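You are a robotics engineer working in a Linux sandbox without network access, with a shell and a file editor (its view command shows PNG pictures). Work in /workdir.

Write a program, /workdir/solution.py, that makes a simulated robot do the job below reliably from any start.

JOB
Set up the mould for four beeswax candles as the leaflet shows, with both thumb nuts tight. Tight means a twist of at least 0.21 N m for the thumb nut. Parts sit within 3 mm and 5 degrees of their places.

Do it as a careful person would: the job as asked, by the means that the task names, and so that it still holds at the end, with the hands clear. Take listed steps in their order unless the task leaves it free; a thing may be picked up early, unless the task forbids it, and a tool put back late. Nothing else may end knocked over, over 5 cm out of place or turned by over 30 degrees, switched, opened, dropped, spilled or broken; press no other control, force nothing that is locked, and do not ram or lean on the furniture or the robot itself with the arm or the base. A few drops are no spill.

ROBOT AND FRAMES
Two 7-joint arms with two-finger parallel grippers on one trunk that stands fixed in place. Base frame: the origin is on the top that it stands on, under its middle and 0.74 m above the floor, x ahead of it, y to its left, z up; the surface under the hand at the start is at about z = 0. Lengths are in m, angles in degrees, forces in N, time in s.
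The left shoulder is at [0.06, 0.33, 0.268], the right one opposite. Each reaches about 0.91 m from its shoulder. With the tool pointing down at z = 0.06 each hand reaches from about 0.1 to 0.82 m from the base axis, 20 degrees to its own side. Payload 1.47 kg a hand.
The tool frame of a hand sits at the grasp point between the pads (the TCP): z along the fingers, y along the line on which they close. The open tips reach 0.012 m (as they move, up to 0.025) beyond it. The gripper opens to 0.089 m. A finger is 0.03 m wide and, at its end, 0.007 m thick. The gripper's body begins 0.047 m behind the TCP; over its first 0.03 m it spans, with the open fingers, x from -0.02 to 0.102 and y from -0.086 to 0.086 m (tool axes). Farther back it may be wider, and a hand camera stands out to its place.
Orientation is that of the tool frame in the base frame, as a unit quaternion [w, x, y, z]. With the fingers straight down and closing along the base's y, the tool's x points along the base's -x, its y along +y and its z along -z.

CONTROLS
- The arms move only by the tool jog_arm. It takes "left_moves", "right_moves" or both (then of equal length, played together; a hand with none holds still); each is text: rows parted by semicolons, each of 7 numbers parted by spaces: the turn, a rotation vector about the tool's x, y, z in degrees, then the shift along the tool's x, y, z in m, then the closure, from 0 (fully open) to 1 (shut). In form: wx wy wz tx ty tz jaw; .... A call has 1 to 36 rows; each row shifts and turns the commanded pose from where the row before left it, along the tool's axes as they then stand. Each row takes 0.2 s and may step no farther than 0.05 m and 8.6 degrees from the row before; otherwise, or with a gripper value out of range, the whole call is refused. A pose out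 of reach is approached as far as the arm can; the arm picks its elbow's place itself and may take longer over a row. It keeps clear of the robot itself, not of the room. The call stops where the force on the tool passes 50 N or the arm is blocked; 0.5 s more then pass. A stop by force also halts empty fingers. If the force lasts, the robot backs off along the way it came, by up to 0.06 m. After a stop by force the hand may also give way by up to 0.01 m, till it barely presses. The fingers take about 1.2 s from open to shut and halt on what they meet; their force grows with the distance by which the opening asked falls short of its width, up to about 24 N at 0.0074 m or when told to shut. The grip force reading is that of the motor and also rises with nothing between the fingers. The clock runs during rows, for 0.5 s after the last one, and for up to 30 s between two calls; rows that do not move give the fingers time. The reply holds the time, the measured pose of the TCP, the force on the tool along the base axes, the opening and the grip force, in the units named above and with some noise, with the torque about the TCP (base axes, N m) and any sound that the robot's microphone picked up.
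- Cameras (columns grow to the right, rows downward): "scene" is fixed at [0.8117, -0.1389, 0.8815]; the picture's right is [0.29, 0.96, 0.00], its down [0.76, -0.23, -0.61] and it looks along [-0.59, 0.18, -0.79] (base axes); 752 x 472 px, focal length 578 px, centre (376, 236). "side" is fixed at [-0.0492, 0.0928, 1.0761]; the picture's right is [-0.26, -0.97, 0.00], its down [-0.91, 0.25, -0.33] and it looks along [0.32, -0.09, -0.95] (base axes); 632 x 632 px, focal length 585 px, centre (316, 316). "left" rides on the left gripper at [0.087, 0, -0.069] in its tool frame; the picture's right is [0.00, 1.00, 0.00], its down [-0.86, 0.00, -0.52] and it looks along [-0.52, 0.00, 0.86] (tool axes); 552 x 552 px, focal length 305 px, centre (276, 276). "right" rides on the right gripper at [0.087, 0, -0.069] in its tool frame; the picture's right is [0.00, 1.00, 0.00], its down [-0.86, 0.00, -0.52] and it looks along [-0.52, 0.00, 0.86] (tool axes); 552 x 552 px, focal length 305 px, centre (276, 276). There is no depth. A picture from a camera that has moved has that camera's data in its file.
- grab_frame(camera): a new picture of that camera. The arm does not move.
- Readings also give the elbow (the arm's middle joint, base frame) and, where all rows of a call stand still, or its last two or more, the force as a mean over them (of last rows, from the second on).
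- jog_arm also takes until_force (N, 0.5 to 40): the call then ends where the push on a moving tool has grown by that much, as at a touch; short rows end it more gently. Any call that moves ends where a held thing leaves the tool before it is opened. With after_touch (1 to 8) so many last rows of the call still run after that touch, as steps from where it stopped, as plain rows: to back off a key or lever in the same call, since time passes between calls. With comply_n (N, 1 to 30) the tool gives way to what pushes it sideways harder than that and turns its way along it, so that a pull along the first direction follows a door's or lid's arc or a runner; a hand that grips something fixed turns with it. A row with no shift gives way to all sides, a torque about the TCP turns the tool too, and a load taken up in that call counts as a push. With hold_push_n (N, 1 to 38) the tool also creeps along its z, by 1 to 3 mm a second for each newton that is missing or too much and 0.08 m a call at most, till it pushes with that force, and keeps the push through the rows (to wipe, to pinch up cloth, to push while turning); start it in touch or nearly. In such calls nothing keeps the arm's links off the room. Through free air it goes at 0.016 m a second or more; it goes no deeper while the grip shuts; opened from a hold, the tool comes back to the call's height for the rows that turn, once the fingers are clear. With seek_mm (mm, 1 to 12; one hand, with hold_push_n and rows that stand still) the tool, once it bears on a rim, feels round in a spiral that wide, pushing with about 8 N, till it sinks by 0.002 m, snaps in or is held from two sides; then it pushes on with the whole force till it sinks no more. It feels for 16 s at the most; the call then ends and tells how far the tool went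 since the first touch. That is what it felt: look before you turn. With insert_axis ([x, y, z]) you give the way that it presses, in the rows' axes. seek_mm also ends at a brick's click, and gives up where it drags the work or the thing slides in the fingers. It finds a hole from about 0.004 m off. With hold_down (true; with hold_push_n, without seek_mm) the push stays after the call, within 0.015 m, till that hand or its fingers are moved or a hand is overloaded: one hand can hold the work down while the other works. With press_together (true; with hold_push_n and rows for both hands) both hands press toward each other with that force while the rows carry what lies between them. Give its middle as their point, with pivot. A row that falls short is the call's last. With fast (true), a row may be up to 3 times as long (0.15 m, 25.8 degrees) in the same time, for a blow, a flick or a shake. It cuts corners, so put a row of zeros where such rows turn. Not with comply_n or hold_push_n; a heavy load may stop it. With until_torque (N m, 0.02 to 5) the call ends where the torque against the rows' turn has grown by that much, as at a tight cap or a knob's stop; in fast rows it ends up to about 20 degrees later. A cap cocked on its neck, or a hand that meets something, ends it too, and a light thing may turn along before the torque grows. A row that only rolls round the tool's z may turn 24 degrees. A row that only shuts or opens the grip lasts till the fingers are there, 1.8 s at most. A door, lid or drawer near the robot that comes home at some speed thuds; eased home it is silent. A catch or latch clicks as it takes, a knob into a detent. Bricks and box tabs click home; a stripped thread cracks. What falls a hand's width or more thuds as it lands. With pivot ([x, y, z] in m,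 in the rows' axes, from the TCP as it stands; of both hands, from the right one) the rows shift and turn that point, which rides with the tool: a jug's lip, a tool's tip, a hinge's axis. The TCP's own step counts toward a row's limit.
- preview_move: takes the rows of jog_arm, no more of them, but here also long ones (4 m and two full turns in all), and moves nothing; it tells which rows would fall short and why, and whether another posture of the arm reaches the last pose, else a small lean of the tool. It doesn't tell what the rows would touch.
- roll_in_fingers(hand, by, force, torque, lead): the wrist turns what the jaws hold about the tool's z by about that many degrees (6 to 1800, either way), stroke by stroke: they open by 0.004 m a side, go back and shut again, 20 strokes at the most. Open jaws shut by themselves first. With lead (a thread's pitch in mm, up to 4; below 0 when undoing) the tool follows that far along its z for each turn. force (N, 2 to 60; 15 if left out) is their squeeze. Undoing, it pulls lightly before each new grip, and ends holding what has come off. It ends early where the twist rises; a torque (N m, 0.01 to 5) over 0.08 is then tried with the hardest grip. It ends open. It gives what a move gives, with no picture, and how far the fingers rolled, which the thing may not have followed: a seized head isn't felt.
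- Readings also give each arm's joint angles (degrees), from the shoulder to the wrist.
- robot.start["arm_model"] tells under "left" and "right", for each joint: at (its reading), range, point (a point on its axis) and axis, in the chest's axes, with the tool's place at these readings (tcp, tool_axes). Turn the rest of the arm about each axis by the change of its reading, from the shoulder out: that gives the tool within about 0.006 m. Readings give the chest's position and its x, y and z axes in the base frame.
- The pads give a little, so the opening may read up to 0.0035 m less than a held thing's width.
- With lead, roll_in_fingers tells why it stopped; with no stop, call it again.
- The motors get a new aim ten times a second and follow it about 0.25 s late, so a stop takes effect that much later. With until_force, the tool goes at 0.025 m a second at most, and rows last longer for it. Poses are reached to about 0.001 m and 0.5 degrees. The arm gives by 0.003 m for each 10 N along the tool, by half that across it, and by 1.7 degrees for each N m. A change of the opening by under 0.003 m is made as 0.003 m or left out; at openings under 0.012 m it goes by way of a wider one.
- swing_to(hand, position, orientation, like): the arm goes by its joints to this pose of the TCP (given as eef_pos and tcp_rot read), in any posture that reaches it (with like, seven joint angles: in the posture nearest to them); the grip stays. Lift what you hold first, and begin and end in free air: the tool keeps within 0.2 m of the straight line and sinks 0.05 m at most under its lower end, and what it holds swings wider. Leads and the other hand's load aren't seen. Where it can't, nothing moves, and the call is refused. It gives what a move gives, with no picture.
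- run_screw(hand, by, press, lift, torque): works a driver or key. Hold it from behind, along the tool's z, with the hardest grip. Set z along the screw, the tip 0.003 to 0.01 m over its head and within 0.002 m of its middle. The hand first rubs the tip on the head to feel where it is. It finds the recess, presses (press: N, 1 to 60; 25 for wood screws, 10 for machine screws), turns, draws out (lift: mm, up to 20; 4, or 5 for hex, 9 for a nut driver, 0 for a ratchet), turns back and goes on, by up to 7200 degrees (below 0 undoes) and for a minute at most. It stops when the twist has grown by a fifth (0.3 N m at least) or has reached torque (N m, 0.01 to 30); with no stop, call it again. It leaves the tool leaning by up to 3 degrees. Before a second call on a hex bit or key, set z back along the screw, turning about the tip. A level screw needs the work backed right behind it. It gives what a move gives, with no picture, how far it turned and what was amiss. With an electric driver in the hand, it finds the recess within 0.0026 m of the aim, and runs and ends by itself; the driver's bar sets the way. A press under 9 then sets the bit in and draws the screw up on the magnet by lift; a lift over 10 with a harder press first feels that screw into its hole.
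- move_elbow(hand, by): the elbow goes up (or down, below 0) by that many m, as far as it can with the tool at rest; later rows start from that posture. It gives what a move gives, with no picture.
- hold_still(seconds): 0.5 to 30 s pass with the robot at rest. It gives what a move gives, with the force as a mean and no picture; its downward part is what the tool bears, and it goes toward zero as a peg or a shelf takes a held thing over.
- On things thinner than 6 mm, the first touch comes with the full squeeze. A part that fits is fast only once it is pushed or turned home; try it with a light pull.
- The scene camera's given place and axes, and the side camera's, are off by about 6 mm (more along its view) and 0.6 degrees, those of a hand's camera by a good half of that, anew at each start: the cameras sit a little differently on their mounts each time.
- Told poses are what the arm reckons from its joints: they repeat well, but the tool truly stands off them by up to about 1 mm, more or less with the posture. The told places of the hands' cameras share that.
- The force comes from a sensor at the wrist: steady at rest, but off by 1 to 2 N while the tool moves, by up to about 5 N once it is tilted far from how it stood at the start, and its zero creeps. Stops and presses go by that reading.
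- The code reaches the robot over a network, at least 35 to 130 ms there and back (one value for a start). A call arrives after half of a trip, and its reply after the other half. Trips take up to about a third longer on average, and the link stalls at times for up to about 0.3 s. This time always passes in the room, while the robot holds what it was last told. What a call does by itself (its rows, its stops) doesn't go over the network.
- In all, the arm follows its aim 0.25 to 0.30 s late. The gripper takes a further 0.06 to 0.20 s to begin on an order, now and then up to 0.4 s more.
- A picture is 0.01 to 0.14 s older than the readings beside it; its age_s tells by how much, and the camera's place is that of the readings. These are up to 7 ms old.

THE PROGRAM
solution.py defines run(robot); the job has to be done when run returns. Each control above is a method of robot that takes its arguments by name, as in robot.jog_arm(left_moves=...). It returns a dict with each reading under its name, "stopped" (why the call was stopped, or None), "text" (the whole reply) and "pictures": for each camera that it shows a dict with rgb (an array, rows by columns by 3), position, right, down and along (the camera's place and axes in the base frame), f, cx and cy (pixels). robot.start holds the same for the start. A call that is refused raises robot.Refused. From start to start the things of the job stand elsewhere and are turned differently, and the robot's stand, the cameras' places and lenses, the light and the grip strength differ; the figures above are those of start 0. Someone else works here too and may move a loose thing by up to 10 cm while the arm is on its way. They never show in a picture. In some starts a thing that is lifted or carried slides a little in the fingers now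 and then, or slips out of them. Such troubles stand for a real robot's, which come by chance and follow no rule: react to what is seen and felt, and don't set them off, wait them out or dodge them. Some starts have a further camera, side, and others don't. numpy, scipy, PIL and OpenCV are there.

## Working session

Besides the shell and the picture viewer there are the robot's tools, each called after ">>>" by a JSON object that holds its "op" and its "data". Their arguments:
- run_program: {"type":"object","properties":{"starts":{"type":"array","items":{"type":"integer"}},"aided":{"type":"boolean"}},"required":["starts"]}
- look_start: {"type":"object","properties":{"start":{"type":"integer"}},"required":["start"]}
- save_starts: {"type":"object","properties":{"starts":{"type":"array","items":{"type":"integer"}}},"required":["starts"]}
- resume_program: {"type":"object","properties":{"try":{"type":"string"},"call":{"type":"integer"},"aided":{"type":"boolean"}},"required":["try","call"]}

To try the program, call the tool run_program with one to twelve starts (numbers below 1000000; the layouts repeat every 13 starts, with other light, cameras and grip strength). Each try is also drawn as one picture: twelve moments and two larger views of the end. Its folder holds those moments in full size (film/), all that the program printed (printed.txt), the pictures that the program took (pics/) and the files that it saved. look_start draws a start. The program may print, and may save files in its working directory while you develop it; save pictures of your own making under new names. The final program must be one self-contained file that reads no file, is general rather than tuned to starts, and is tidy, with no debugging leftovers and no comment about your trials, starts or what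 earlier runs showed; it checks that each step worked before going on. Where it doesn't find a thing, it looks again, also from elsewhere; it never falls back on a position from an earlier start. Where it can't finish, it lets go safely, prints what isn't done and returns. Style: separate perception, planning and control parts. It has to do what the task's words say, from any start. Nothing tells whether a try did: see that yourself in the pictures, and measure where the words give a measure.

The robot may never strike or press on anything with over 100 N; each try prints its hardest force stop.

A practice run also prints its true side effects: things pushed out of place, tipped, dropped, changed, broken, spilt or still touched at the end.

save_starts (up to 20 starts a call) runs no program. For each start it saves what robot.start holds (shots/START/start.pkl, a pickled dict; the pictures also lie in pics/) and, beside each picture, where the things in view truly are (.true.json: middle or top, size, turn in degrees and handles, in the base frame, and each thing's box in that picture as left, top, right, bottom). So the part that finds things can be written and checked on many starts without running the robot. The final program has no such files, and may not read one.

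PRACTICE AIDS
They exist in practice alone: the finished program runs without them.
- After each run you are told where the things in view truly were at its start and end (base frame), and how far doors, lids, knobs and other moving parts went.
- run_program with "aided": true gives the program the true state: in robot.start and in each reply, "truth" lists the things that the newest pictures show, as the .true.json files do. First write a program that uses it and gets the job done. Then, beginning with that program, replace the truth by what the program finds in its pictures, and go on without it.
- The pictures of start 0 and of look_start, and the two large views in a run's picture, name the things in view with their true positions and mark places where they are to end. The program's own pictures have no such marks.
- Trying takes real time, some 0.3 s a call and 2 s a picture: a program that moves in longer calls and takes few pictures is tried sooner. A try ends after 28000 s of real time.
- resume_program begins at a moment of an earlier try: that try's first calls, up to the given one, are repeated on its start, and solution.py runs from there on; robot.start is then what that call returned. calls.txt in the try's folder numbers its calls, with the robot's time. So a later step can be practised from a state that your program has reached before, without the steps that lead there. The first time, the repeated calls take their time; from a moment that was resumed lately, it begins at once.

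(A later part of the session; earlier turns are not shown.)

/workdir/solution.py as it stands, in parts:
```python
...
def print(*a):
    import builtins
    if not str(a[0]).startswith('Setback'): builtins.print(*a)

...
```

```bash
cd /workdir && awk '/SETBACK the pouring/{f=1} f' runs/058_start95/trace.txt | grep "entry\|down\|seated\|SETB" | head -12 | cut -c1-130; echo; for r in runs/05[0278]_start*; do [ -f $r/trace.txt ] && awk -v r=${r: -2} '/took pouring/{f=1} /seated pouring/{if(f) printf "%s:%d ", r, n; f=0; n=0} f&&/entry/{n++}' $r/trace.txt; done; echo; for r in runs/05[0278]_start*; do [ -f $r/trace.txt ] && awk -v r=${r: -2} '/took wick bar/{f=1} /seated wick bar/{if(f) printf "%s:%d ", r, n; f=0; n=0} f&&/entry/{n++}' $r/trace.txt; done; echo; for r in runs/05[0278]_start*; do [ -f $r/trace.txt ] && awk -v r=${r: -2} '/took wick pin/{f=1} /seated wick pin/{if(f&&n>1) printf "%s:%d ", r, n; f=0; n=0} f&&/entry/{n++}' $r/trace.txt; done
```

```text
t278 p49 SETBACK the pouring pan did not go in
t288 p51 entry True <-0.2 -0.4 -1.1|-0.0 -0.2 -0.3>
t293 p52 entry True <-0.5 0.2 -0.6|0.2 0.3 0.2>
t298 p53 entry True <0.3 -0.1 -1.0|-0.0 -0.1 0.1>
t303 p54 entry True <0.3 -0.5 -0.5|0.0 0.1 -0.3>
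t309 p55 entry False <-0.1 0.2 -5.7|-0.1 -0.3 0.0>
t311 p55 down True -0.5 [ 0.   0.  -2.5]
t314 p56 seated pouring pan <0.5 -0.0 -1.6|0.0 0.0 0.0> 0.97 0.67
t336 p60 entry True <-0.5 0.1 -3.6|0.2 0.2 0.2>
t345 p60 down True 0.6 [ 0.2 -0.2  0. ]
t348 p61 seated thumb nut <0.3 1.3 1.0|0.0 0.0 -0.7> 0.84 0.56
t371 p65 entry True <0.1 -0.0 0.2|-0.1 0.1 0.1>

54:5 55:1 56:4 57:1 58:2 59:1 60:1 61:1 62:1 63:1 64:1 65:1 66:1 68:1 69:2 70:1 71:1 72:1 73:1 74:1 75:2 76:1 77:2 78:1 79:2 80:1 81:3 82:1 83:1 84:1 85:1 86:1 87:1 88:1 89:5 90:1 91:1 92:1 93:1 94:1 95:13 96:2 97:1 
54:1 55:1 56:1 57:1 58:1 59:1 60:1 62:2 63:3 64:8 65:2 68:1 69:3 70:2 71:1 72:1 73:2 74:2 75:1 76:2 77:4 78:1 79:2 80:1 81:5 82:1 83:1 84:1 85:1 86:2 87:4 88:1 89:1 90:1 91:1 92:1 93:6 94:2 95:1 96:1 97:1 
```

>>> {"op": "run_program", "data": {"starts": [98,99,100,101,102,103,104,105,106,107]}}

```text
start 98: the program ran to its end; ended at 893 s after 700 calls; force stops 0; side effects: none; picture: runs/064_start98/film.png
truly, at the start (base frame, m): mould foot middle [0.217, 0.025, 0.063], turned -87.0 degrees; mould tube middle [0.208, -0.18, 0.048], turned -90.0 degrees; wick pin middle [0.358, -0.156, 0.065], turned -90.0 degrees; mould tube middle [0.208, -0.28, 0.048], turned -90.0 degrees; wick pin middle [0.358, -0.206, 0.065], turned -90.0 degrees; mould tube middle [0.288, -0.18, 0.048], turned -90.0 degrees; wick pin middle [0.357, -0.255, 0.065], turned -90.0 degrees; mould tube middle [0.288, -0.28, 0.048], turned -90.0 degrees; wick pin middle [0.357, -0.306, 0.065], turned -90.0 degrees; pouring pan middle [0.336, 0.333, 0.025], turned -86.0 degrees; wick bar middle [0.264, 0.329, 0.021], turned -86.0 degrees; thumb nut middle [0.201, 0.375, 0.015], turned -86.0 degrees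; thumb nut middle [0.207, 0.275, 0.015], turned -86.0 degrees; mould leaflet middle [0.577, -0.032, 0.133], turned -83.0 degrees; mould tube board middle [0.273, -0.23, 0.027], turned -90.0 degrees; mould pan board middle [0.276, 0.33, 0.008], turned -86.0 degrees
truly, at the end (base frame, m): mould foot middle [0.217, 0.026, 0.063], turned -87.0 degrees; mould tube middle [0.218, 0.002, 0.056], turned 137.0 degrees; wick pin middle [0.22, -0.047, 0.085], turned -87.0 degrees; mould tube middle [0.221, -0.046, 0.056], turned 164.0 degrees; wick pin middle [0.217, 0.0, 0.085], turned -88.0 degrees; mould tube middle [0.214, 0.098, 0.056], turned 145.0 degrees; wick pin middle [0.215, 0.048, 0.085], turned -86.0 degrees; mould tube middle [0.216, 0.05, 0.056], turned 169.0 degrees; wick pin middle [0.213, 0.096, 0.085], turned -86.0 degrees; pouring pan middle [0.217, 0.026, 0.104], turned -87.0 degrees; wick bar middle [0.217, 0.025, 0.119], turned -87.0 degrees; thumb nut middle [0.223, -0.088, 0.107], turned -151.0 degrees; thumb nut middle [0.211, 0.139, 0.107], turned -87.0 degrees; yellow t-shirt middle [0.287, -0.485, 0.033], its own corners (two of the hem, then the upper outer ends) [[0.29, -0.551, 0.002], [0.292, -0.495, 0.001], [0.385, -0.457, 0.001], [0.209, -0.543, 0.006]], the middle of its top edge [0.293, -0.403, 0.002], 20% lying open; mould pan board middle [0.276, 0.33, 0.008], turned -86.0 degrees; mould tube board middle [0.273, -0.23, 0.027], turned -90.0 degrees
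The mould is set up.
end t 893.2

start 99: the program ran to its end; ended at 878 s after 678 calls; force stops 0; side effects: none; picture: runs/064_start99/film.png
truly, at the start (base frame, m): mould foot middle [0.217, 0.024, 0.063], turned -89.0 degrees; mould tube middle [0.208, -0.18, 0.048], turned -90.0 degrees; wick pin middle [0.358, -0.156, 0.065], turned -90.0 degrees; mould tube middle [0.208, -0.28, 0.048], turned -90.0 degrees; wick pin middle [0.358, -0.206, 0.065], turned -90.0 degrees; mould tube middle [0.288, -0.18, 0.048], turned -90.0 degrees; wick pin middle [0.357, -0.255, 0.065], turned -90.0 degrees; mould tube middle [0.288, -0.28, 0.048], turned -90.0 degrees; wick pin middle [0.357, -0.306, 0.065], turned -90.0 degrees; pouring pan middle [0.34, 0.318, 0.025], turned -89.0 degrees; wick bar middle [0.268, 0.317, 0.021], turned -89.0 degrees; thumb nut middle [0.208, 0.367, 0.015], turned -89.0 degrees; thumb nut middle [0.209, 0.267, 0.015], turned -89.0 degrees; mould leaflet middle [0.582, -0.058, 0.133], turned -82.0 degrees; mould pan board middle [0.28, 0.318, 0.008], turned -89.0 degrees; mould tube board middle [0.273, -0.23, 0.027], turned -90.0 degrees
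truly, at the end (base frame, m): mould foot middle [0.217, 0.025, 0.063], turned -89.0 degrees; mould tube middle [0.217, 0.001, 0.056], turned 135.0 degrees; wick pin middle [0.217, -0.049, 0.085], turned -90.0 degrees; mould tube middle [0.218, -0.047, 0.056], turned 162.0 degrees; wick pin middle [0.216, 0.0, 0.085], turned -90.0 degrees; mould tube middle [0.215, 0.097, 0.056], turned 147.0 degrees; wick pin middle [0.215, 0.047, 0.085], turned -89.0 degrees; mould tube middle [0.217, 0.049, 0.056], turned 167.0 degrees; wick pin middle [0.214, 0.095, 0.085], turned -90.0 degrees; pouring pan middle [0.216, 0.025, 0.104], turned -89.0 degrees; wick bar middle [0.216, 0.024, 0.119], turned -89.0 degrees; thumb nut middle [0.219, -0.089, 0.107], turned -153.0 degrees; thumb nut middle [0.215, 0.139, 0.107], turned -71.0 degrees; yellow t-shirt middle [0.287, -0.485, 0.033], its own corners (two of the hem, then the upper outer ends) [[0.29, -0.551, 0.002], [0.292, -0.495, 0.001], [0.385, -0.457, 0.001], [0.209, -0.543, 0.006]], the middle of its top edge [0.293, -0.403, 0.002], 20% lying open; mould pan board middle [0.28, 0.318, 0.008], turned -89.0 degrees; mould tube board middle [0.272, -0.23, 0.027], turned -90.0 degrees
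The mould is set up.
end t 877.5

start 100: the program ran to its end; ended at 934 s after 702 calls; force stops 0; side effects: none; picture: runs/064_start100/film.png
truly, at the start (base frame, m): mould foot middle [0.23, 0.023, 0.063], turned -81.0 degrees; mould tube middle [0.208, -0.18, 0.048], turned -90.0 degrees; wick pin middle [0.358, -0.156, 0.065], turned -90.0 degrees; mould tube middle [0.208, -0.28, 0.048], turned -90.0 degrees; wick pin middle [0.358, -0.206, 0.065], turned -90.0 degrees; mould tube middle [0.288, -0.18, 0.048], turned -90.0 degrees; wick pin middle [0.357, -0.255, 0.065], turned -90.0 degrees; mould tube middle [0.288, -0.28, 0.048], turned -90.0 degrees; wick pin middle [0.357, -0.306, 0.065], turned -90.0 degrees; pouring pan middle [0.339, 0.333, 0.025], turned -84.0 degrees; wick bar middle [0.267, 0.325, 0.021], turned -84.0 degrees; thumb nut middle [0.202, 0.369, 0.015], turned -84.0 degrees; thumb nut middle [0.212, 0.27, 0.015], turned -84.0 degrees; mould leaflet middle [0.59, 0.029, 0.133], turned -87.0 degrees; mould pan board middle [0.279, 0.327, 0.008], turned -84.0 degrees; mould tube board middle [0.273, -0.23, 0.027], turned -90.0 degrees
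truly, at the end (base frame, m): mould foot middle [0.23, 0.023, 0.063], turned -81.0 degrees; mould tube middle [0.233, 0.0, 0.056], turned 144.0 degrees; wick pin middle [0.24, -0.048, 0.085], turned -80.0 degrees; mould tube middle [0.241, -0.047, 0.056], turned 171.0 degrees; wick pin middle [0.232, -0.001, 0.085], turned -81.0 degrees; mould tube middle [0.218, 0.095, 0.056], turned 120.0 degrees; wick pin middle [0.225, 0.047, 0.085], turned -80.0 degrees; mould tube middle [0.226, 0.047, 0.056], turned 176.0 degrees; wick pin middle [0.217, 0.094, 0.085], turned -92.0 degrees; pouring pan middle [0.229, 0.023, 0.104], turned -81.0 degrees; wick bar middle [0.229, 0.023, 0.119], turned -81.0 degrees; thumb nut middle [0.248, -0.089, 0.107], turned -133.0 degrees; thumb nut middle [0.211, 0.136, 0.107], turned -69.0 degrees; yellow t-shirt middle [0.287, -0.485, 0.033], its own corners (two of the hem, then the upper outer ends) [[0.29, -0.551, 0.002], [0.292, -0.495, 0.001], [0.385, -0.457, 0.001], [0.209, -0.543, 0.006]], the middle of its top edge [0.293, -0.403, 0.002], 20% lying open; mould pan board middle [0.279, 0.327, 0.008], turned -84.0 degrees; mould tube board middle [0.272, -0.23, 0.027], turned -90.0 degrees
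The mould is set up.
end t 933.9

start 101: the program ran to its end; ended at 859 s after 653 calls; force stops 0; side effects: none; picture: runs/064_start101/film.png
truly, at the start (base frame, m): mould foot middle [0.229, 0.02, 0.063], turned -92.0 degrees; mould tube middle [0.208, -0.18, 0.048], turned -90.0 degrees; wick pin middle [0.358, -0.156, 0.065], turned -90.0 degrees; mould tube middle [0.208, -0.28, 0.048], turned -90.0 degrees; wick pin middle [0.358, -0.206, 0.065], turned -90.0 degrees; mould tube middle [0.288, -0.18, 0.048], turned -90.0 degrees; wick pin middle [0.357, -0.255, 0.065], turned -90.0 degrees; mould tube middle [0.288, -0.28, 0.048], turned -90.0 degrees; wick pin middle [0.358, -0.306, 0.065], turned -90.0 degrees; pouring pan middle [0.342, 0.337, 0.025], turned -86.0 degrees; wick bar middle [0.27, 0.332, 0.021], turned -86.0 degrees; thumb nut middle [0.206, 0.377, 0.015], turned -86.0 degrees; thumb nut middle [0.214, 0.277, 0.015], turned -86.0 degrees; mould leaflet middle [0.601, 0.128, 0.133], turned -89.0 degrees; mould pan board middle [0.282, 0.333, 0.008], turned -86.0 degrees; mould tube board middle [0.273, -0.23, 0.027], turned -90.0 degrees
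truly, at the end (base frame, m): mould foot middle [0.229, 0.02, 0.063], turned -92.0 degrees; mould tube middle [0.229, -0.004, 0.056], turned 133.0 degrees; wick pin middle [0.226, -0.052, 0.085], turned -94.0 degrees; mould tube middle [0.228, -0.052, 0.056], turned 160.0 degrees; wick pin middle [0.228, -0.004, 0.085], turned -92.0 degrees; mould tube middle [0.232, 0.092, 0.056], turned 139.0 degrees; wick pin middle [0.229, 0.043, 0.085], turned -92.0 degrees; mould tube middle [0.231, 0.044, 0.056], turned 163.0 degrees; wick pin middle [0.23, 0.091, 0.085], turned -80.0 degrees; pouring pan middle [0.23, 0.021, 0.104], turned -92.0 degrees; wick bar middle [0.229, 0.02, 0.119], turned -92.0 degrees; thumb nut middle [0.225, -0.094, 0.107], turned -140.0 degrees; thumb nut middle [0.233, 0.134, 0.107], turned -88.0 degrees; yellow t-shirt middle [0.287, -0.485, 0.033], its own corners (two of the hem, then the upper outer ends) [[0.29, -0.551, 0.002], [0.292, -0.495, 0.001], [0.385, -0.457, 0.001], [0.209, -0.542, 0.006]], the middle of its top edge [0.293, -0.403, 0.002], 20% lying open; mould pan board middle [0.282, 0.333, 0.008], turned -86.0 degrees; mould tube board middle [0.272, -0.23, 0.027], turned -90.0 degrees
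The mould is set up.
end t 858.8

start 102: the program ran to its end; ended at 954 s after 688 calls; force stops 0; side effects: none; picture: runs/064_start102/film.png
truly, at the start (base frame, m): mould foot middle [0.218, 0.033, 0.063], turned -90.0 degrees; mould tube middle [0.211, -0.187, 0.048], turned -86.0 degrees; wick pin middle [0.358, -0.151, 0.065], turned -86.0 degrees; mould tube middle [0.219, -0.287, 0.048], turned -86.0 degrees; wick pin middle [0.362, -0.201, 0.065], turned -86.0 degrees; mould tube middle [0.291, -0.181, 0.048], turned -86.0 degrees; wick pin middle [0.365, -0.25, 0.065], turned -86.0 degrees; mould tube middle [0.298, -0.281, 0.048], turned -86.0 degrees; wick pin middle [0.37, -0.301, 0.065], turned -86.0 degrees; pouring pan middle [0.333, 0.32, 0.025], turned -90.0 degrees; wick bar middle [0.261, 0.32, 0.021], turned -90.0 degrees; thumb nut middle [0.201, 0.37, 0.015], turned -90.0 degrees; thumb nut middle [0.201, 0.27, 0.015], turned -90.0 degrees; mould leaflet middle [0.591, 0.008, 0.133], turned -90.0 degrees; mould tube board middle [0.279, -0.232, 0.027], turned -86.0 degrees; mould pan board middle [0.273, 0.32, 0.008], turned -90.0 degrees
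truly, at the end (base frame, m): mould foot middle [0.219, 0.034, 0.063], turned -90.0 degrees; mould tube middle [0.219, 0.01, 0.056], turned 135.0 degrees; wick pin middle [0.22, -0.04, 0.085], turned -81.0 degrees; mould tube middle [0.219, -0.038, 0.056], turned 167.0 degrees; wick pin middle [0.219, 0.008, 0.085], turned -80.0 degrees; mould tube middle [0.22, 0.106, 0.056], turned 151.0 degrees; wick pin middle [0.219, 0.056, 0.085], turned -80.0 degrees; mould tube middle [0.22, 0.058, 0.056], turned 171.0 degrees; wick pin middle [0.22, 0.104, 0.085], turned -78.0 degrees; pouring pan middle [0.219, 0.034, 0.104], turned -90.0 degrees; wick bar middle [0.219, 0.033, 0.119], turned -90.0 degrees; thumb nut middle [0.219, -0.08, 0.107], turned -153.0 degrees; thumb nut middle [0.219, 0.148, 0.107], turned -100.0 degrees; yellow t-shirt middle [0.287, -0.485, 0.033], its own corners (two of the hem, then the upper outer ends) [[0.29, -0.551, 0.002], [0.292, -0.495, 0.001], [0.385, -0.457, 0.001], [0.209, -0.542, 0.006]], the middle of its top edge [0.293, -0.403, 0.002], 20% lying open; mould pan board middle [0.273, 0.32, 0.008], turned -90.0 degrees; mould tube board middle [0.278, -0.232, 0.027], turned -86.0 degrees
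The mould is set up.
end t 954.2

start 103: the program ran to its end; ended at 984 s after 725 calls; force stops 0; side effects: none; picture: runs/064_start103/film.png
truly, at the start (base frame, m): mould foot middle [0.215, 0.019, 0.063], turned -86.0 degrees; mould tube middle [0.208, -0.18, 0.048], turned -90.0 degrees; wick pin middle [0.358, -0.156, 0.065], turned -90.0 degrees; mould tube middle [0.208, -0.28, 0.048], turned -90.0 degrees; wick pin middle [0.358, -0.206, 0.065], turned -90.0 degrees; mould tube middle [0.288, -0.18, 0.048], turned -90.0 degrees; wick pin middle [0.357, -0.255, 0.065], turned -90.0 degrees; mould tube middle [0.288, -0.28, 0.048], turned -90.0 degrees; wick pin middle [0.357, -0.306, 0.065], turned -90.0 degrees; pouring pan middle [0.341, 0.332, 0.025], turned -85.0 degrees; wick bar middle [0.27, 0.325, 0.021], turned -85.0 degrees; thumb nut middle [0.205, 0.37, 0.015], turned -85.0 degrees; thumb nut middle [0.214, 0.27, 0.015], turned -85.0 degrees; mould leaflet middle [0.576, 0.018, 0.133], turned -82.0 degrees; mould tube board middle [0.273, -0.23, 0.027], turned -90.0 degrees; mould pan board middle [0.282, 0.326, 0.008], turned -85.0 degrees
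truly, at the end (base frame, m): mould foot middle [0.214, 0.02, 0.063], turned -86.0 degrees; mould tube middle [0.217, -0.004, 0.056], turned 138.0 degrees; wick pin middle [0.219, -0.053, 0.085], turned -86.0 degrees; mould tube middle [0.22, -0.052, 0.056], turned 165.0 degrees; wick pin middle [0.216, -0.005, 0.085], turned -86.0 degrees; mould tube middle [0.209, 0.092, 0.056], turned 151.0 degrees; wick pin middle [0.212, 0.043, 0.085], turned -86.0 degrees; mould tube middle [0.213, 0.044, 0.056], turned 171.0 degrees; wick pin middle [0.208, 0.091, 0.085], turned -86.0 degrees; pouring pan middle [0.214, 0.02, 0.104], turned -86.0 degrees; wick bar middle [0.214, 0.019, 0.119], turned -86.0 degrees; thumb nut middle [0.223, -0.094, 0.107], turned -108.0 degrees; thumb nut middle [0.206, 0.133, 0.107], turned -75.0 degrees; yellow t-shirt middle [0.287, -0.485, 0.033], its own corners (two of the hem, then the upper outer ends) [[0.29, -0.551, 0.002], [0.292, -0.495, 0.001], [0.385, -0.457, 0.001], [0.209, -0.543, 0.006]], the middle of its top edge [0.293, -0.403, 0.002], 20% lying open; mould pan board middle [0.282, 0.326, 0.008], turned -85.0 degrees; mould tube board middle [0.273, -0.231, 0.027], turned -90.0 degrees
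The mould is set up.
end t 984.3

start 104: the program ran to its end; ended at 860 s after 645 calls; force stops 0; side effects: none; picture: runs/064_start104/film.png
truly, at the start (base frame, m): mould foot middle [0.219, 0.024, 0.063], turned -92.0 degrees; mould tube middle [0.214, -0.189, 0.048], turned -94.0 degrees; wick pin middle [0.365, -0.177, 0.065], turned -94.0 degrees; mould tube middle [0.207, -0.289, 0.048], turned -94.0 degrees; wick pin middle [0.362, -0.226, 0.065], turned -94.0 degrees; mould tube middle [0.294, -0.195, 0.048], turned -94.0 degrees; wick pin middle [0.357, -0.276, 0.065], turned -94.0 degrees; mould tube middle [0.287, -0.295, 0.048], turned -94.0 degrees; wick pin middle [0.354, -0.326, 0.065], turned -94.0 degrees; pouring pan middle [0.343, 0.335, 0.025], turned -82.0 degrees; wick bar middle [0.272, 0.324, 0.021], turned -82.0 degrees; thumb nut middle [0.205, 0.365, 0.015], turned -82.0 degrees; thumb nut middle [0.22, 0.266, 0.015], turned -82.0 degrees; mould leaflet middle [0.579, 0.02, 0.133], turned -83.0 degrees; mould tube board middle [0.275, -0.244, 0.027], turned -94.0 degrees; mould pan board middle [0.284, 0.326, 0.008], turned -82.0 degrees
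truly, at the end (base frame, m): mould foot middle [0.219, 0.024, 0.063], turned -92.0 degrees; mould tube middle [0.218, 0.0, 0.056], turned 132.0 degrees; wick pin middle [0.216, -0.049, 0.085], turned -99.0 degrees; mould tube middle [0.216, -0.048, 0.056], turned 159.0 degrees; wick pin middle [0.218, -0.001, 0.085], turned -103.0 degrees; mould tube middle [0.22, 0.096, 0.056], turned 144.0 degrees; wick pin middle [0.219, 0.048, 0.085], turned -100.0 degrees; mould tube middle [0.219, 0.048, 0.056], turned 165.0 degrees; wick pin middle [0.22, 0.095, 0.085], turned -99.0 degrees; pouring pan middle [0.219, 0.024, 0.104], turned -92.0 degrees; wick bar middle [0.218, 0.023, 0.119], turned -92.0 degrees; thumb nut middle [0.215, -0.09, 0.107], turned -119.0 degrees; thumb nut middle [0.222, 0.138, 0.107], turned -87.0 degrees; yellow t-shirt middle [0.287, -0.485, 0.033], its own corners (two of the hem, then the upper outer ends) [[0.29, -0.551, 0.002], [0.292, -0.495, 0.001], [0.385, -0.457, 0.001], [0.209, -0.543, 0.006]], the middle of its top edge [0.293, -0.403, 0.002], 20% lying open; mould pan board middle [0.284, 0.326, 0.008], turned -82.0 degrees; mould tube board middle [0.275, -0.245, 0.027], turned -94.0 degrees
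The mould is set up.
end t 859.9

start 105: the program ran to its end; ended at 855 s after 678 calls; force stops 0; side effects: none; picture: runs/064_start105/film.png
truly, at the start (base frame, m): mould foot middle [0.228, 0.031, 0.063], turned -93.0 degrees; mould tube middle [0.21, -0.184, 0.048], turned -95.0 degrees; wick pin middle [0.361, -0.172, 0.065], turned -95.0 degrees; mould tube middle [0.202, -0.284, 0.048], turned -95.0 degrees; wick pin middle [0.357, -0.222, 0.065], turned -95.0 degrees; mould tube middle [0.289, -0.191, 0.048], turned -95.0 degrees; wick pin middle [0.352, -0.271, 0.065], turned -95.0 degrees; mould tube middle [0.281, -0.29, 0.048], turned -95.0 degrees; wick pin middle [0.349, -0.321, 0.065], turned -95.0 degrees; pouring pan middle [0.338, 0.341, 0.025], turned -83.0 degrees; wick bar middle [0.267, 0.331, 0.021], turned -83.0 degrees; thumb nut middle [0.201, 0.373, 0.015], turned -83.0 degrees; thumb nut middle [0.214, 0.274, 0.015], turned -83.0 degrees; mould tube board middle [0.27, -0.239, 0.027], turned -95.0 degrees; mould leaflet middle [0.579, 0.012, 0.133], turned -82.0 degrees; mould pan board middle [0.279, 0.333, 0.008], turned -83.0 degrees
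truly, at the end (base frame, m): mould foot middle [0.228, 0.031, 0.063], turned -93.0 degrees; mould tube middle [0.227, 0.008, 0.056], turned 129.0 degrees; wick pin middle [0.222, -0.041, 0.085], turned -108.0 degrees; mould tube middle [0.224, -0.04, 0.056], turned 155.0 degrees; wick pin middle [0.225, 0.007, 0.085], turned -104.0 degrees; mould tube middle [0.231, 0.104, 0.056], turned 141.0 degrees; wick pin middle [0.229, 0.055, 0.085], turned -105.0 degrees; mould tube middle [0.229, 0.056, 0.056], turned 162.0 degrees; wick pin middle [0.232, 0.102, 0.085], turned -105.0 degrees; pouring pan middle [0.228, 0.032, 0.104], turned -93.0 degrees; wick bar middle [0.227, 0.031, 0.119], turned -93.0 degrees; thumb nut middle [0.221, -0.083, 0.107], turned -136.0 degrees; thumb nut middle [0.234, 0.145, 0.107], turned -82.0 degrees; yellow t-shirt middle [0.287, -0.485, 0.033], its own corners (two of the hem, then the upper outer ends) [[0.29, -0.551, 0.002], [0.292, -0.495, 0.001], [0.385, -0.457, 0.001], [0.209, -0.543, 0.006]], the middle of its top edge [0.293, -0.403, 0.002], 20% lying open; mould pan board middle [0.279, 0.333, 0.008], turned -83.0 degrees; mould tube board middle [0.27, -0.24, 0.027], turned -95.0 degrees
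The mould is set up.
end t 855.5

start 106: the program ran to its end; ended at 901 s after 673 calls; force stops 0; side effects: none; picture: runs/064_start106/film.png
truly, at the start (base frame, m): mould foot middle [0.224, 0.02, 0.063], turned -93.0 degrees; mould tube middle [0.208, -0.18, 0.048], turned -90.0 degrees; wick pin middle [0.358, -0.156, 0.065], turned -90.0 degrees; mould tube middle [0.208, -0.28, 0.048], turned -90.0 degrees; wick pin middle [0.358, -0.206, 0.065], turned -90.0 degrees; mould tube middle [0.288, -0.18, 0.048], turned -90.0 degrees; wick pin middle [0.357, -0.255, 0.065], turned -90.0 degrees; mould tube middle [0.288, -0.28, 0.048], turned -90.0 degrees; wick pin middle [0.357, -0.306, 0.065], turned -90.0 degrees; pouring pan middle [0.349, 0.337, 0.025], turned -85.0 degrees; wick bar middle [0.277, 0.33, 0.021], turned -85.0 degrees; thumb nut middle [0.213, 0.375, 0.015], turned -85.0 degrees; thumb nut middle [0.222, 0.275, 0.015], turned -85.0 degrees; mould tube board middle [0.273, -0.23, 0.027], turned -90.0 degrees; mould leaflet middle [0.568, 0.127, 0.133], turned -80.0 degrees; mould pan board middle [0.289, 0.332, 0.008], turned -85.0 degrees
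truly, at the end (base frame, m): mould foot middle [0.225, 0.02, 0.063], turned -93.0 degrees; mould tube middle [0.224, -0.004, 0.056], turned 117.0 degrees; wick pin middle [0.222, -0.053, 0.085], turned -93.0 degrees; mould tube middle [0.222, -0.052, 0.056], turned 160.0 degrees; wick pin middle [0.224, -0.005, 0.085], turned -92.0 degrees; mould tube middle [0.229, 0.092, 0.056], turned 144.0 degrees; wick pin middle [0.226, 0.042, 0.085], turned -93.0 degrees; mould tube middle [0.226, 0.044, 0.056], turned 163.0 degrees; wick pin middle [0.228, 0.091, 0.085], turned -92.0 degrees; pouring pan middle [0.225, 0.02, 0.104], turned -93.0 degrees; wick bar middle [0.225, 0.019, 0.119], turned -93.0 degrees; thumb nut middle [0.219, -0.094, 0.107], turned -147.0 degrees; thumb nut middle [0.23, 0.134, 0.107], turned -85.0 degrees; yellow t-shirt middle [0.287, -0.485, 0.033], its own corners (two of the hem, then the upper outer ends) [[0.29, -0.551, 0.002], [0.292, -0.495, 0.001], [0.385, -0.457, 0.001], [0.209, -0.543, 0.006]], the middle of its top edge [0.293, -0.403, 0.002], 20% lying open; mould pan board middle [0.289, 0.332, 0.008], turned -85.0 degrees; mould tube board middle [0.272, -0.23, 0.027], turned -90.0 degrees
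The mould is set up.
end t 901.4

start 107: the program ran to its end; ended at 884 s after 651 calls; force stops 0; side effects: none; picture: runs/064_start107/film.png
truly, at the start (base frame, m): mould foot middle [0.215, 0.025, 0.063], turned -100.0 degrees; mould tube middle [0.22, -0.18, 0.048], turned -91.0 degrees; wick pin middle [0.37, -0.157, 0.065], turned -91.0 degrees; mould tube middle [0.219, -0.28, 0.048], turned -91.0 degrees; wick pin middle [0.37, -0.207, 0.065], turned -91.0 degrees; mould tube middle [0.3, -0.181, 0.048], turned -91.0 degrees; wick pin middle [0.369, -0.257, 0.065], turned -91.0 degrees; mould tube middle [0.299, -0.281, 0.048], turned -91.0 degrees; wick pin middle [0.369, -0.307, 0.065], turned -91.0 degrees; pouring pan middle [0.336, 0.32, 0.025], turned -92.0 degrees; wick bar middle [0.264, 0.322, 0.021], turned -92.0 degrees; thumb nut middle [0.206, 0.374, 0.015], turned -92.0 degrees; thumb nut middle [0.203, 0.274, 0.015], turned -92.0 degrees; mould leaflet middle [0.566, 0.06, 0.133], turned -87.0 degrees; mould tube board middle [0.285, -0.231, 0.027], turned -91.0 degrees; mould pan board middle [0.276, 0.322, 0.008], turned -92.0 degrees
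truly, at the end (base frame, m): mould foot middle [0.214, 0.025, 0.063], turned -100.0 degrees; mould tube middle [0.209, 0.002, 0.056], turned 126.0 degrees; wick pin middle [0.201, -0.047, 0.085], turned -102.0 degrees; mould tube middle [0.201, -0.046, 0.056], turned 153.0 degrees; wick pin middle [0.209, 0.001, 0.085], turned -102.0 degrees; mould tube middle [0.227, 0.096, 0.056], turned 138.0 degrees; wick pin middle [0.218, 0.048, 0.085], turned -103.0 degrees; mould tube middle [0.218, 0.049, 0.056], turned 157.0 degrees; wick pin middle [0.227, 0.095, 0.085], turned -102.0 degrees; pouring pan middle [0.214, 0.026, 0.104], turned -100.0 degrees; wick bar middle [0.214, 0.025, 0.119], turned -100.0 degrees; thumb nut middle [0.195, -0.087, 0.107], turned -178.0 degrees; thumb nut middle [0.234, 0.138, 0.107], turned -89.0 degrees; yellow t-shirt middle [0.287, -0.485, 0.033], its own corners (two of the hem, then the upper outer ends) [[0.29, -0.551, 0.002], [0.292, -0.495, 0.001], [0.385, -0.457, 0.001], [0.209, -0.543, 0.006]], the middle of its top edge [0.293, -0.403, 0.002], 20% lying open; mould pan board middle [0.276, 0.322, 0.008], turned -92.0 degrees; mould tube board middle [0.285, -0.231, 0.027], turned -90.0 degrees
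The mould is set up.
end t 884.1
```

```bash
cd /workdir && ls && cat dev/build.sh && ls runs | tail -15 && wc -l src/*.py
```

```text
dev
pics
runs
shots
solution.py
src
src_v1
src_v2
src_v3
src_v4
src_v5
src_v6
src_v7
start0
v
#!/bin/bash
# build.sh [final | extra files]
cd /workdir
if [ "$1" = final ]; then cat src/*.py | grep -v '#DEV' | sed -e :a -e '/^\n*$/{$d;N;ba' -e '}' > solution.py
else cat src/*.py "$@" dev/shim.py > solution.py; fi
python3 -c "import solution" && echo built $(wc -l < solution.py)
059_start92
060_start92
061_start92
062_start92
063_start92
064_start100
064_start101
064_start102
064_start103
064_start104
064_start105
064_start106
064_start107
064_start98
064_start99
   98 src/10_geometry.py
  226 src/20_shapes.py
  209 src/30_vision.py
  307 src/35_find.py
  284 src/40_plan.py
  207 src/50_control.py
  638 src/60_job.py
 1969 total
```

```bash
cd /workdir && cp -r src src_v8 && ls runs/064_start100 && for d in runs/064_*; do echo "== $d"; grep -ihE "setback|not done|HIGH" $d/printed.txt $d/*.txt 2>/dev/null | sort -u | cut -c1-200 | head -8; done
```

```text
calls.txt
ck.pkl
film
film.png
log.pkl
pics
printed.txt
solution.py
trace.txt
== runs/064_start100
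t105 p17 SETBACK the tube slipped out of the fingers
== runs/064_start101
== runs/064_start102
== runs/064_start103
t265 p46 SETBACK the thumb nut is no longer where it was
== runs/064_start104
== runs/064_start105
== runs/064_start106
t154 p27 SETBACK the tube slipped out of the fingers
== runs/064_start107
== runs/064_start98
== runs/064_start99
```

```bash
cd /workdir && dev/build.sh final && cat solution.py | sed -n 1,330p
```

```text
built 1936
"""Sets up the four-candle mould: tubes, pouring pan, thumb nuts, wick bar and wick pins."""
import copy
from itertools import product

import cv2
import numpy as np
from scipy.ndimage import gaussian_filter1d, maximum_filter
from scipy.spatial.transform import Rotation

# ======================================================================================
# Geometry. Poses are 4 x 4 matrices, lengths are in m and angles in degrees.
# ======================================================================================
MM = 0.001
X, Y, Z = np.eye(3)


def pose_of(position=(0, 0, 0), rotation=np.eye(3)):
    pose = np.eye(4)
    pose[:3, :3], pose[:3, 3] = rotation, position
    return pose


def shift(x=0.0, y=0.0, z=0.0):
    return pose_of((x, y, z))


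def turn(axis, degrees, about=(0, 0, 0)):
    rotation = Rotation.from_rotvec(np.radians(degrees) * np.asarray(axis, float)).as_matrix()
    return pose_of(about - rotation @ about, rotation)


def inverse(pose):
    return pose_of(-pose[:3, :3].T @ pose[:3, 3], pose[:3, :3].T)


def carried(pose, points):
    return np.asarray(points) @ pose[:3, :3].T + pose[:3, 3]


def nudges(steps, about):
    """Poses for rows of (shift, rotation vector in degrees), turning about a point."""
    steps = np.atleast_2d(steps)
    poses = np.tile(np.eye(4), (len(steps), 1, 1))
    poses[:, :3, :3] = Rotation.from_rotvec(np.radians(steps[:, 3:6])).as_matrix()
    poses[:, :3, 3] = steps[:, :3] + about - poses[:, :3, :3] @ about
    return poses


def unit(vectors):
    return vectors / np.maximum(np.linalg.norm(vectors, axis=-1, keepdims=True), 1e-12)


def wrapped(degrees, period=360):
    return (degrees + period / 2) % period - period / 2


def heading(pose):
    return np.degrees(np.arctan2(pose[1, 0], pose[0, 0]))


def angle_between(a, b):
    return np.degrees(np.arccos(np.clip(unit(a) @ unit(b), -1, 1)))


def rotation_from(a, b):
    """The rotation vector, in a's axes, that turns pose a into pose b."""
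    return np.degrees(Rotation.from_matrix(a[:3, :3].T @ b[:3, :3]).as_rotvec())


def distance(a, b):
    return np.linalg.norm(a[:3, 3] - b[:3, 3])


def level_distance(a, b):
    return np.linalg.norm(a[:2, 3] - b[:2, 3])


def raised(pose, by):
    return shift(z=by) @ pose


def at_height(pose, z):
    return raised(pose, z - pose[2, 3])


def hand_down(position, yaw, lean=0.0):
    """A hand pose with the fingers down, leaning away from the hand's camera."""
    return shift(*position) @ turn(Z, yaw) @ turn(Y, 180 - lean)


def hand_yaw(pose):
    return np.degrees(np.arctan2(-pose[0, 1], pose[1, 1]))


def finger_reach(opening):
    """How far the finger tips reach beyond the TCP."""
    return np.sqrt(0.055 ** 2 - (opening / 2 - 0.009) ** 2) - 0.030


# ======================================================================================
# The parts. Each has its origin under its middle, z up and x along its length.
# ======================================================================================
CELLS = (-0.072, -0.024, 0.024, 0.072)
STUDS = (-0.114, 0.114)
FOOT_TOP, PLUG_TOP, TUBE_TOP, PAN_TOP, END_WALL_TOP = 0.016, 0.025, 0.096, 0.100, 0.108
THREAD_START, NUT_TOP, BAR_TOP, STUD_TOP = 0.1078, 0.1143, 0.1243, 0.126
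BOARD_TOP, RAIL_TOP = 0.008, 0.016
NUT_PITCH, PIN_SHAFT = 0.00125, 0.0965


class Shape:
    """A part's edges with the faces that meet in each, and patches that show its hue; all in mm.

    A hue is (log red/green, log green/blue). Windows are the shapes of holes that a camera can look through.
    """

    def __init__(self, name, hue=None, patches=((0, 0, 0),)):
        self.name, self.hue, self.patches = name, hue, np.array(patches, float) * MM
        self.rows, self.barrels, self.blocks, self.windows = [], [], [], []

    def _add(self, points, tangents, face_a, face_b, outline_only):
        parts = np.broadcast_arrays(points * MM, tangents, face_a, face_b)
        self.rows.append(np.column_stack([*parts, np.full(len(points), outline_only)]))
        return self

    def line(self, a, b, face_a, face_b, outline_only=False):
        a, b = np.array(a, float), np.array(b, float)
        count = max(2, int(np.linalg.norm(b - a) / 5))
        along = (np.arange(count)[:, None] + 0.5) / count
        return self._add(a + along * (b - a), unit(b - a), face_a, face_b, outline_only)

    def ring(self, x, z, radius, slopes, outline_only=False):
        """A level circle between two faces whose normals rise by the given angles."""
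        angles = np.linspace(0, 2 * np.pi, int(np.clip(radius * 2.5, 16, 40)), endpoint=False)
        outward = np.column_stack([np.cos(angles), np.sin(angles), 0 * angles])
        faces = [outward * np.cos(slope) + Z * np.sin(slope) for slope in np.radians(slopes)]
        return self._add(outward * radius + (x, 0, z), np.cross(Z, outward), *faces, outline_only)

    def hole(self, x, bottom, top, radius):
        return self.ring(x, top, radius, (90, 90)).ring(x, bottom, radius, (-90, -90))

    def barrel(self, x, bottom, top, radius):
        self.barrels.append(np.array([x, bottom, top, radius]) * MM)
        return self

    def disc(self, bottom, top, radius):
        self.ring(0, top, radius, (0, 90)).ring(0, bottom, radius, (0, -90))
        return self.barrel(0, bottom, top, radius)

    def block(self, low, high, outline_only=False):
        corners = np.array([low, high], float)
        self.blocks.append(corners * MM)
        for k in range(3):
            i, j = (k + 1) % 3, (k + 2) % 3
            for side_i, side_j in np.ndindex(2, 2):
                ends = corners.copy()
                ends[:, i], ends[:, j] = corners[side_i, i], corners[side_j, j]
                if ends[1, k] - ends[0, k] > 7:
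                    faces = np.eye(3)[[i, j]] * [[2 * side_i - 1], [2 * side_j - 1]]
                    self.line(*ends, *faces, outline_only)
        return self

    def edges(self, eye):
        """Points, tangents and outward directions of the edges seen from the eye."""
        rows = np.vstack(self.rows)
        sight = unit(eye - rows[:, :3])
        facing = [(rows[:, k:k + 3] * sight).sum(1) > 0.03 for k in (6, 9)]
        rows = rows[np.where(rows[:, 12], facing[0] ^ facing[1], facing[0] | facing[1])]
        found = [np.column_stack([rows[:, :6], rows[:, 6:9] + rows[:, 9:12]])]
        for x, bottom, top, radius in self.barrels:
            away = np.hypot(eye[0] - x, eye[1])
            if away < 1.3 * radius:
                continue
            count = max(2, int((top - bottom) / 0.004))
            heights = bottom + (np.arange(count) + 0.5) / count * (top - bottom)
            for side in (-1, 1):
                angle = np.arctan2(eye[1], eye[0] - x) + side * np.arccos(radius / away)
                outward = np.array([np.cos(angle), np.sin(angle), 0])
                points = x * X + radius * outward + heights[:, None] * Z
                found.append(np.column_stack(np.broadcast_arrays(points, Z, outward)))
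        found = np.vstack(found)
        found = found[~self._hidden(found[:, :3], eye)]
        return found[:, :3], found[:, 3:6], found[:, 6:9]

    @property
    def middle(self):
        corners = self.corners()
        return (corners.min(0) + corners.max(0)) / 2

    def corners(self):
        """Points that span the part."""
        return np.vstack([rows[:, :3] for rows in self.rows])

    def skin(self):
        """Points on the part's edges and round its barrels."""
        rings = [(x + radius * np.cos(angle), radius * np.sin(angle), z) for x, bottom, top, radius in self.barrels
                 for z in np.arange(bottom, top, 0.005) for angle in np.arange(0, 2 * np.pi, 0.005 / radius)]
        return np.vstack([self.corners(), np.reshape(rings, (-1, 3))])

    def gap(self, points):
        """How far the nearest of the points stays from the part; below 0 inside it."""
        beyond = [np.maximum(low - points, points - high) for low, high in self.blocks]
        beyond += [np.column_stack([np.hypot(points[:, 0] - x, points[:, 1]) - radius,
                                    np.maximum(bottom - points[:, 2], points[:, 2] - top)])
                   for x, bottom, top, radius in self.barrels]
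        return min((np.linalg.norm(np.maximum(b, 0), axis=1) + np.minimum(b.max(1), 0)).min() for b in beyond)

    def _hidden(self, points, eye):
        rays = unit(eye - points) + 1e-9
        hidden = np.zeros(len(points), bool)
        for low, high in self.blocks:
            near, far = (low + 0.1 * MM - points) / rays, (high - 0.1 * MM - points) / rays
            enters, leaves = np.minimum(near, far).max(1), np.maximum(near, far).min(1)
            hidden |= leaves > np.maximum(enters, 0)
        for x, bottom, top, radius in self.barrels:
            with np.errstate(invalid='ignore'):
                offsets, level = points[:, :2] - (x, 0), (rays[:, :2] ** 2).sum(1)
                middle = -(offsets * rays[:, :2]).sum(1) / level
                half = np.sqrt(middle ** 2 - ((offsets ** 2).sum(1) - (0.97 * radius) ** 2) / level)
                ends = (np.array([[bottom + 0.1 * MM], [top - 0.1 * MM]]) - points[:, 2]) / rays[:, 2]
                enters = np.maximum(np.maximum(middle - half, ends.min(0)), 0)
                hidden |= np.minimum(middle + half, ends.max(0)) > enters
        return hidden


def spots(xs, ys, z):
    return [(x, y, z) for x in xs for y in ys]


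def make_plugs():
    shape = Shape('plugs', (0.8, 0.15), spots(np.array(CELLS) / MM, (-8, 0, 8), 25))
    for x in np.array(CELLS) / MM:
        shape.ring(x, 16, 16.4, (0, -90), True).barrel(x, 16, 21.6, 16.4)
        shape.ring(x, 21.6, 16.4, (0, 37), True).ring(x, 25.1, 13.8, (37, 90), True)
    return shape


def make_foot():
    shape = Shape('mould foot', (-0.19, 0.16), spots(range(-120, 121, 15), (-33, 33), 16))
    return shape.block((-130, -40, 0), (130, 40, 16), True)


def make_tube(hue=None):
    """A tube is grey where it mirrors the room, but takes on the hue of what it stands on."""
    shape = Shape('tube', hue, [(0, 0, z) for z in (12, 26, 40, 54, 68)])
    return shape.disc(0, 80, 20).hole(0, 0, 80, 16.6)


def make_pan():
    shape = Shape('pouring pan', (0.72, 0.78), spots(range(-120, 121, 15), (-19, 19), 4))
    shape.block((-129, -27, 0), (129, 27, 4))
    for x in CELLS + STUDS:
        shape.hole(x / MM, 0, 4, 15 if x in CELLS else 4.5)
    shape.windows = [Shape('window').ring(x / MM, 2, 14, (90, 90)) for x in CELLS]
    for side in (-1, 1):
        shape.block((-98, side * 25.75 - 1.25, 4), (98, side * 25.75 + 1.25, 17))
        shape.block((side * 96.75 - 1.25, -24.5, 4), (side * 96.75 + 1.25, 24.5, 12))
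    return shape


def make_nut_disc():
    shape = Shape('thumb nut', (0.33, 0.7), spots((-7, 7), (-7, 0, 7), 9) + spots((0,), (-9, 9), 9))
    return shape.disc(4, 14, 13.4)


def make_collar(shape):
    return shape.ring(0, 0, 7, (0, -90)).barrel(0, 0, 4, 7)


def make_bar():
    shape = Shape('wick bar', (0.22, 0.32), spots(range(-96, 97, 16), (-5, 5), 10))
    shape.block((-129, -9, 0), (129, 9, 10))
    for x in CELLS + STUDS:
        shape.hole(x / MM, 0, 10, 2.5 if x in CELLS else 4.5)
    return shape


def make_point(shape, top):
    """Adds a pin's point and its shaft up to that height."""
    shape.ring(0, 0, 0.4, (-22, -90), True).ring(0, 2, 1.2, (-10, -34), True).ring(0, 4, 2, (0, -22), True)
    return shape.barrel(0, 4, top, 1.9)


def make_pin_head():
    shape = Shape('wick pin', (0.9, 0.16), spots((-3, 3), (-3, 3), 108) + spots((0,), (0,), 102))
    shape.barrel(0, 96.5, 111, 7.4).ring(0, 96.5, 7.4, (0, -90), True)
    return shape.ring(0, 111, 7.4, (0, 30)).ring(0, 114, 5.6, (30, 90))


def make_leaflet():
    return Shape('leaflet', (0, 0), spots(range(-200, 201, 20), (8,), 0)).block((-210, 0, -1), (210, 328, 0), True)


def assembly(pieces):
    """One shape from (shape, x, z) triples."""
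    whole = Shape('mould')
    for shape, x, z in pieces:
        whole.rows += [rows + np.r_[x, 0, z, [0] * 10] for rows in shape.rows]
        whole.barrels += [barrel + (x, z, z, 0) for barrel in shape.barrels]
        whole.blocks += [block + (x, 0, z) for block in shape.blocks]
    return whole


PLUGS, FOOT, TUBE, PAN, BAR = make_plugs(), make_foot(), make_tube(), make_pan(), make_bar()
NUT_DISC, NUT, NUT_COLLAR = make_nut_disc(), make_collar(make_nut_disc().hole(0, 0, 14, 4.1)), make_collar(Shape('collar'))
PIN_HEAD, PIN, PIN_POINT = make_pin_head(), make_point(make_pin_head(), 96.5), make_point(Shape('pin point'), 20)
GREY_TUBE = make_tube((0.12, 0.1))
BAR_ON_EDGE = Shape('wick bar', BAR.hue, spots(range(-96, 97, 16), (0,), 18)).block((-129, -5, 0), (129, 5, 18))
PIN_HOLE, LEAFLET = Shape('pin hole').ring(0, 96.5, 2.5, (90, 90)), make_leaflet()
STUD_PAIR = Shape('studs').barrel(-114, 16, 126, 4).barrel(114, 16, 126, 4)
HOLDERS = {PIN: Shape('pin sleeve').barrel(0, -8, 45, 7.5), TUBE: Shape('tube peg').barrel(0, -8, 5, 15)}
LEAFLET_STAND = Shape('leaflet stand').block((-225, 0, -200), (225, 328, 0))
GROUND = Shape('ground').block((-900, -900, -200), (900, 900, 0))


class Place:
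    """Where a part belongs on the foot, and the height at which it first meets what guides it there."""

    def __init__(self, part, x, z, entry):
        self.part, self.x, self.z, self.entry = part, x, z, entry

    def pose(self, foot):
        return foot @ shift(self.x, 0, self.z)


# ======================================================================================
# Perception: pictures, and the fitting of shapes to their edges
# ======================================================================================
CAMERA_AXES = unit(np.array([[0, 1, 0], [-0.856, 0, -0.517], [-0.517, 0, 0.856]])).T
CAMERA_MOUNT = pose_of((0.0867, 0, -0.069), CAMERA_AXES)
```

```bash
cd /workdir && grep -nE "trace|keep\(|heard|checkpoint|open\(|pickle|#DEV|truth" solution.py; python3 -m pyflakes solution.py 2>&1 | head; python3 - <<'E'
import ast,re
s=open('solution.py').read()
t=ast.parse(s)
names=set()
for n in ast.walk(t):
    if isinstance(n,(ast.FunctionDef,ast.ClassDef)): names.add(n.name)
for n in t.body:
    if isinstance(n,ast.Assign):
        for x in ast.walk(n.targets[0]):
            if isinstance(x,ast.Name): names.add(x.id)
    if isinstance(n,(ast.Import,ast.ImportFrom)):
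        for a in n.names: names.add(a.asname or a.name)
for k in sorted(names):
    if len(re.findall(r'\b'+re.escape(k)+r'\b',s))<2: print('unused',k)
E
grep -n "#" solution.py | grep -v "=====" | cut -c1-170; awk 'length>125' solution.py | wc -l
```

```text
python3.13: No module named pyflakes
11:# Geometry. Poses are 4 x 4 matrices, lengths are in m and angles in degrees.
101:# The parts. Each has its origin under its middle, z up and x along its length.
327:# Perception: pictures, and the fitting of shapes to their edges
536:# Perception: finding the parts
840:# Planning: postures, grasps and hand poses
844:# With the wrist flipped over, a hand pointing down reaches close to its own arm's base.
850:# The undersides of the gripper's body, camera, box and wrist: from x, to x, half width and z, in the tool frame.
1125:# Control: one arm
1328:# Control: looking round and keeping track of the work
1330:# Hand yaw, height, and offsets along the tool's x and y, of the views that calibrate a camera.
1505:# Control: taking parts and seating them
1509:# How far over its guide a part is looked at. A pin's point has to show well apart from its hole.
1511:# Where a part is offered till it goes in: mm along and across the foot from its place, and degrees of yaw.
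1720:# Control: screwing the thumb nuts down
1722:# The job's measure of tight is 0.21 N m. The pads ride over a nut's corners not far above it.
1725:# A nut bears on the pan outside the tubes, so it would lever the far end up before the other nut holds that down.
1838:# The job
3
```

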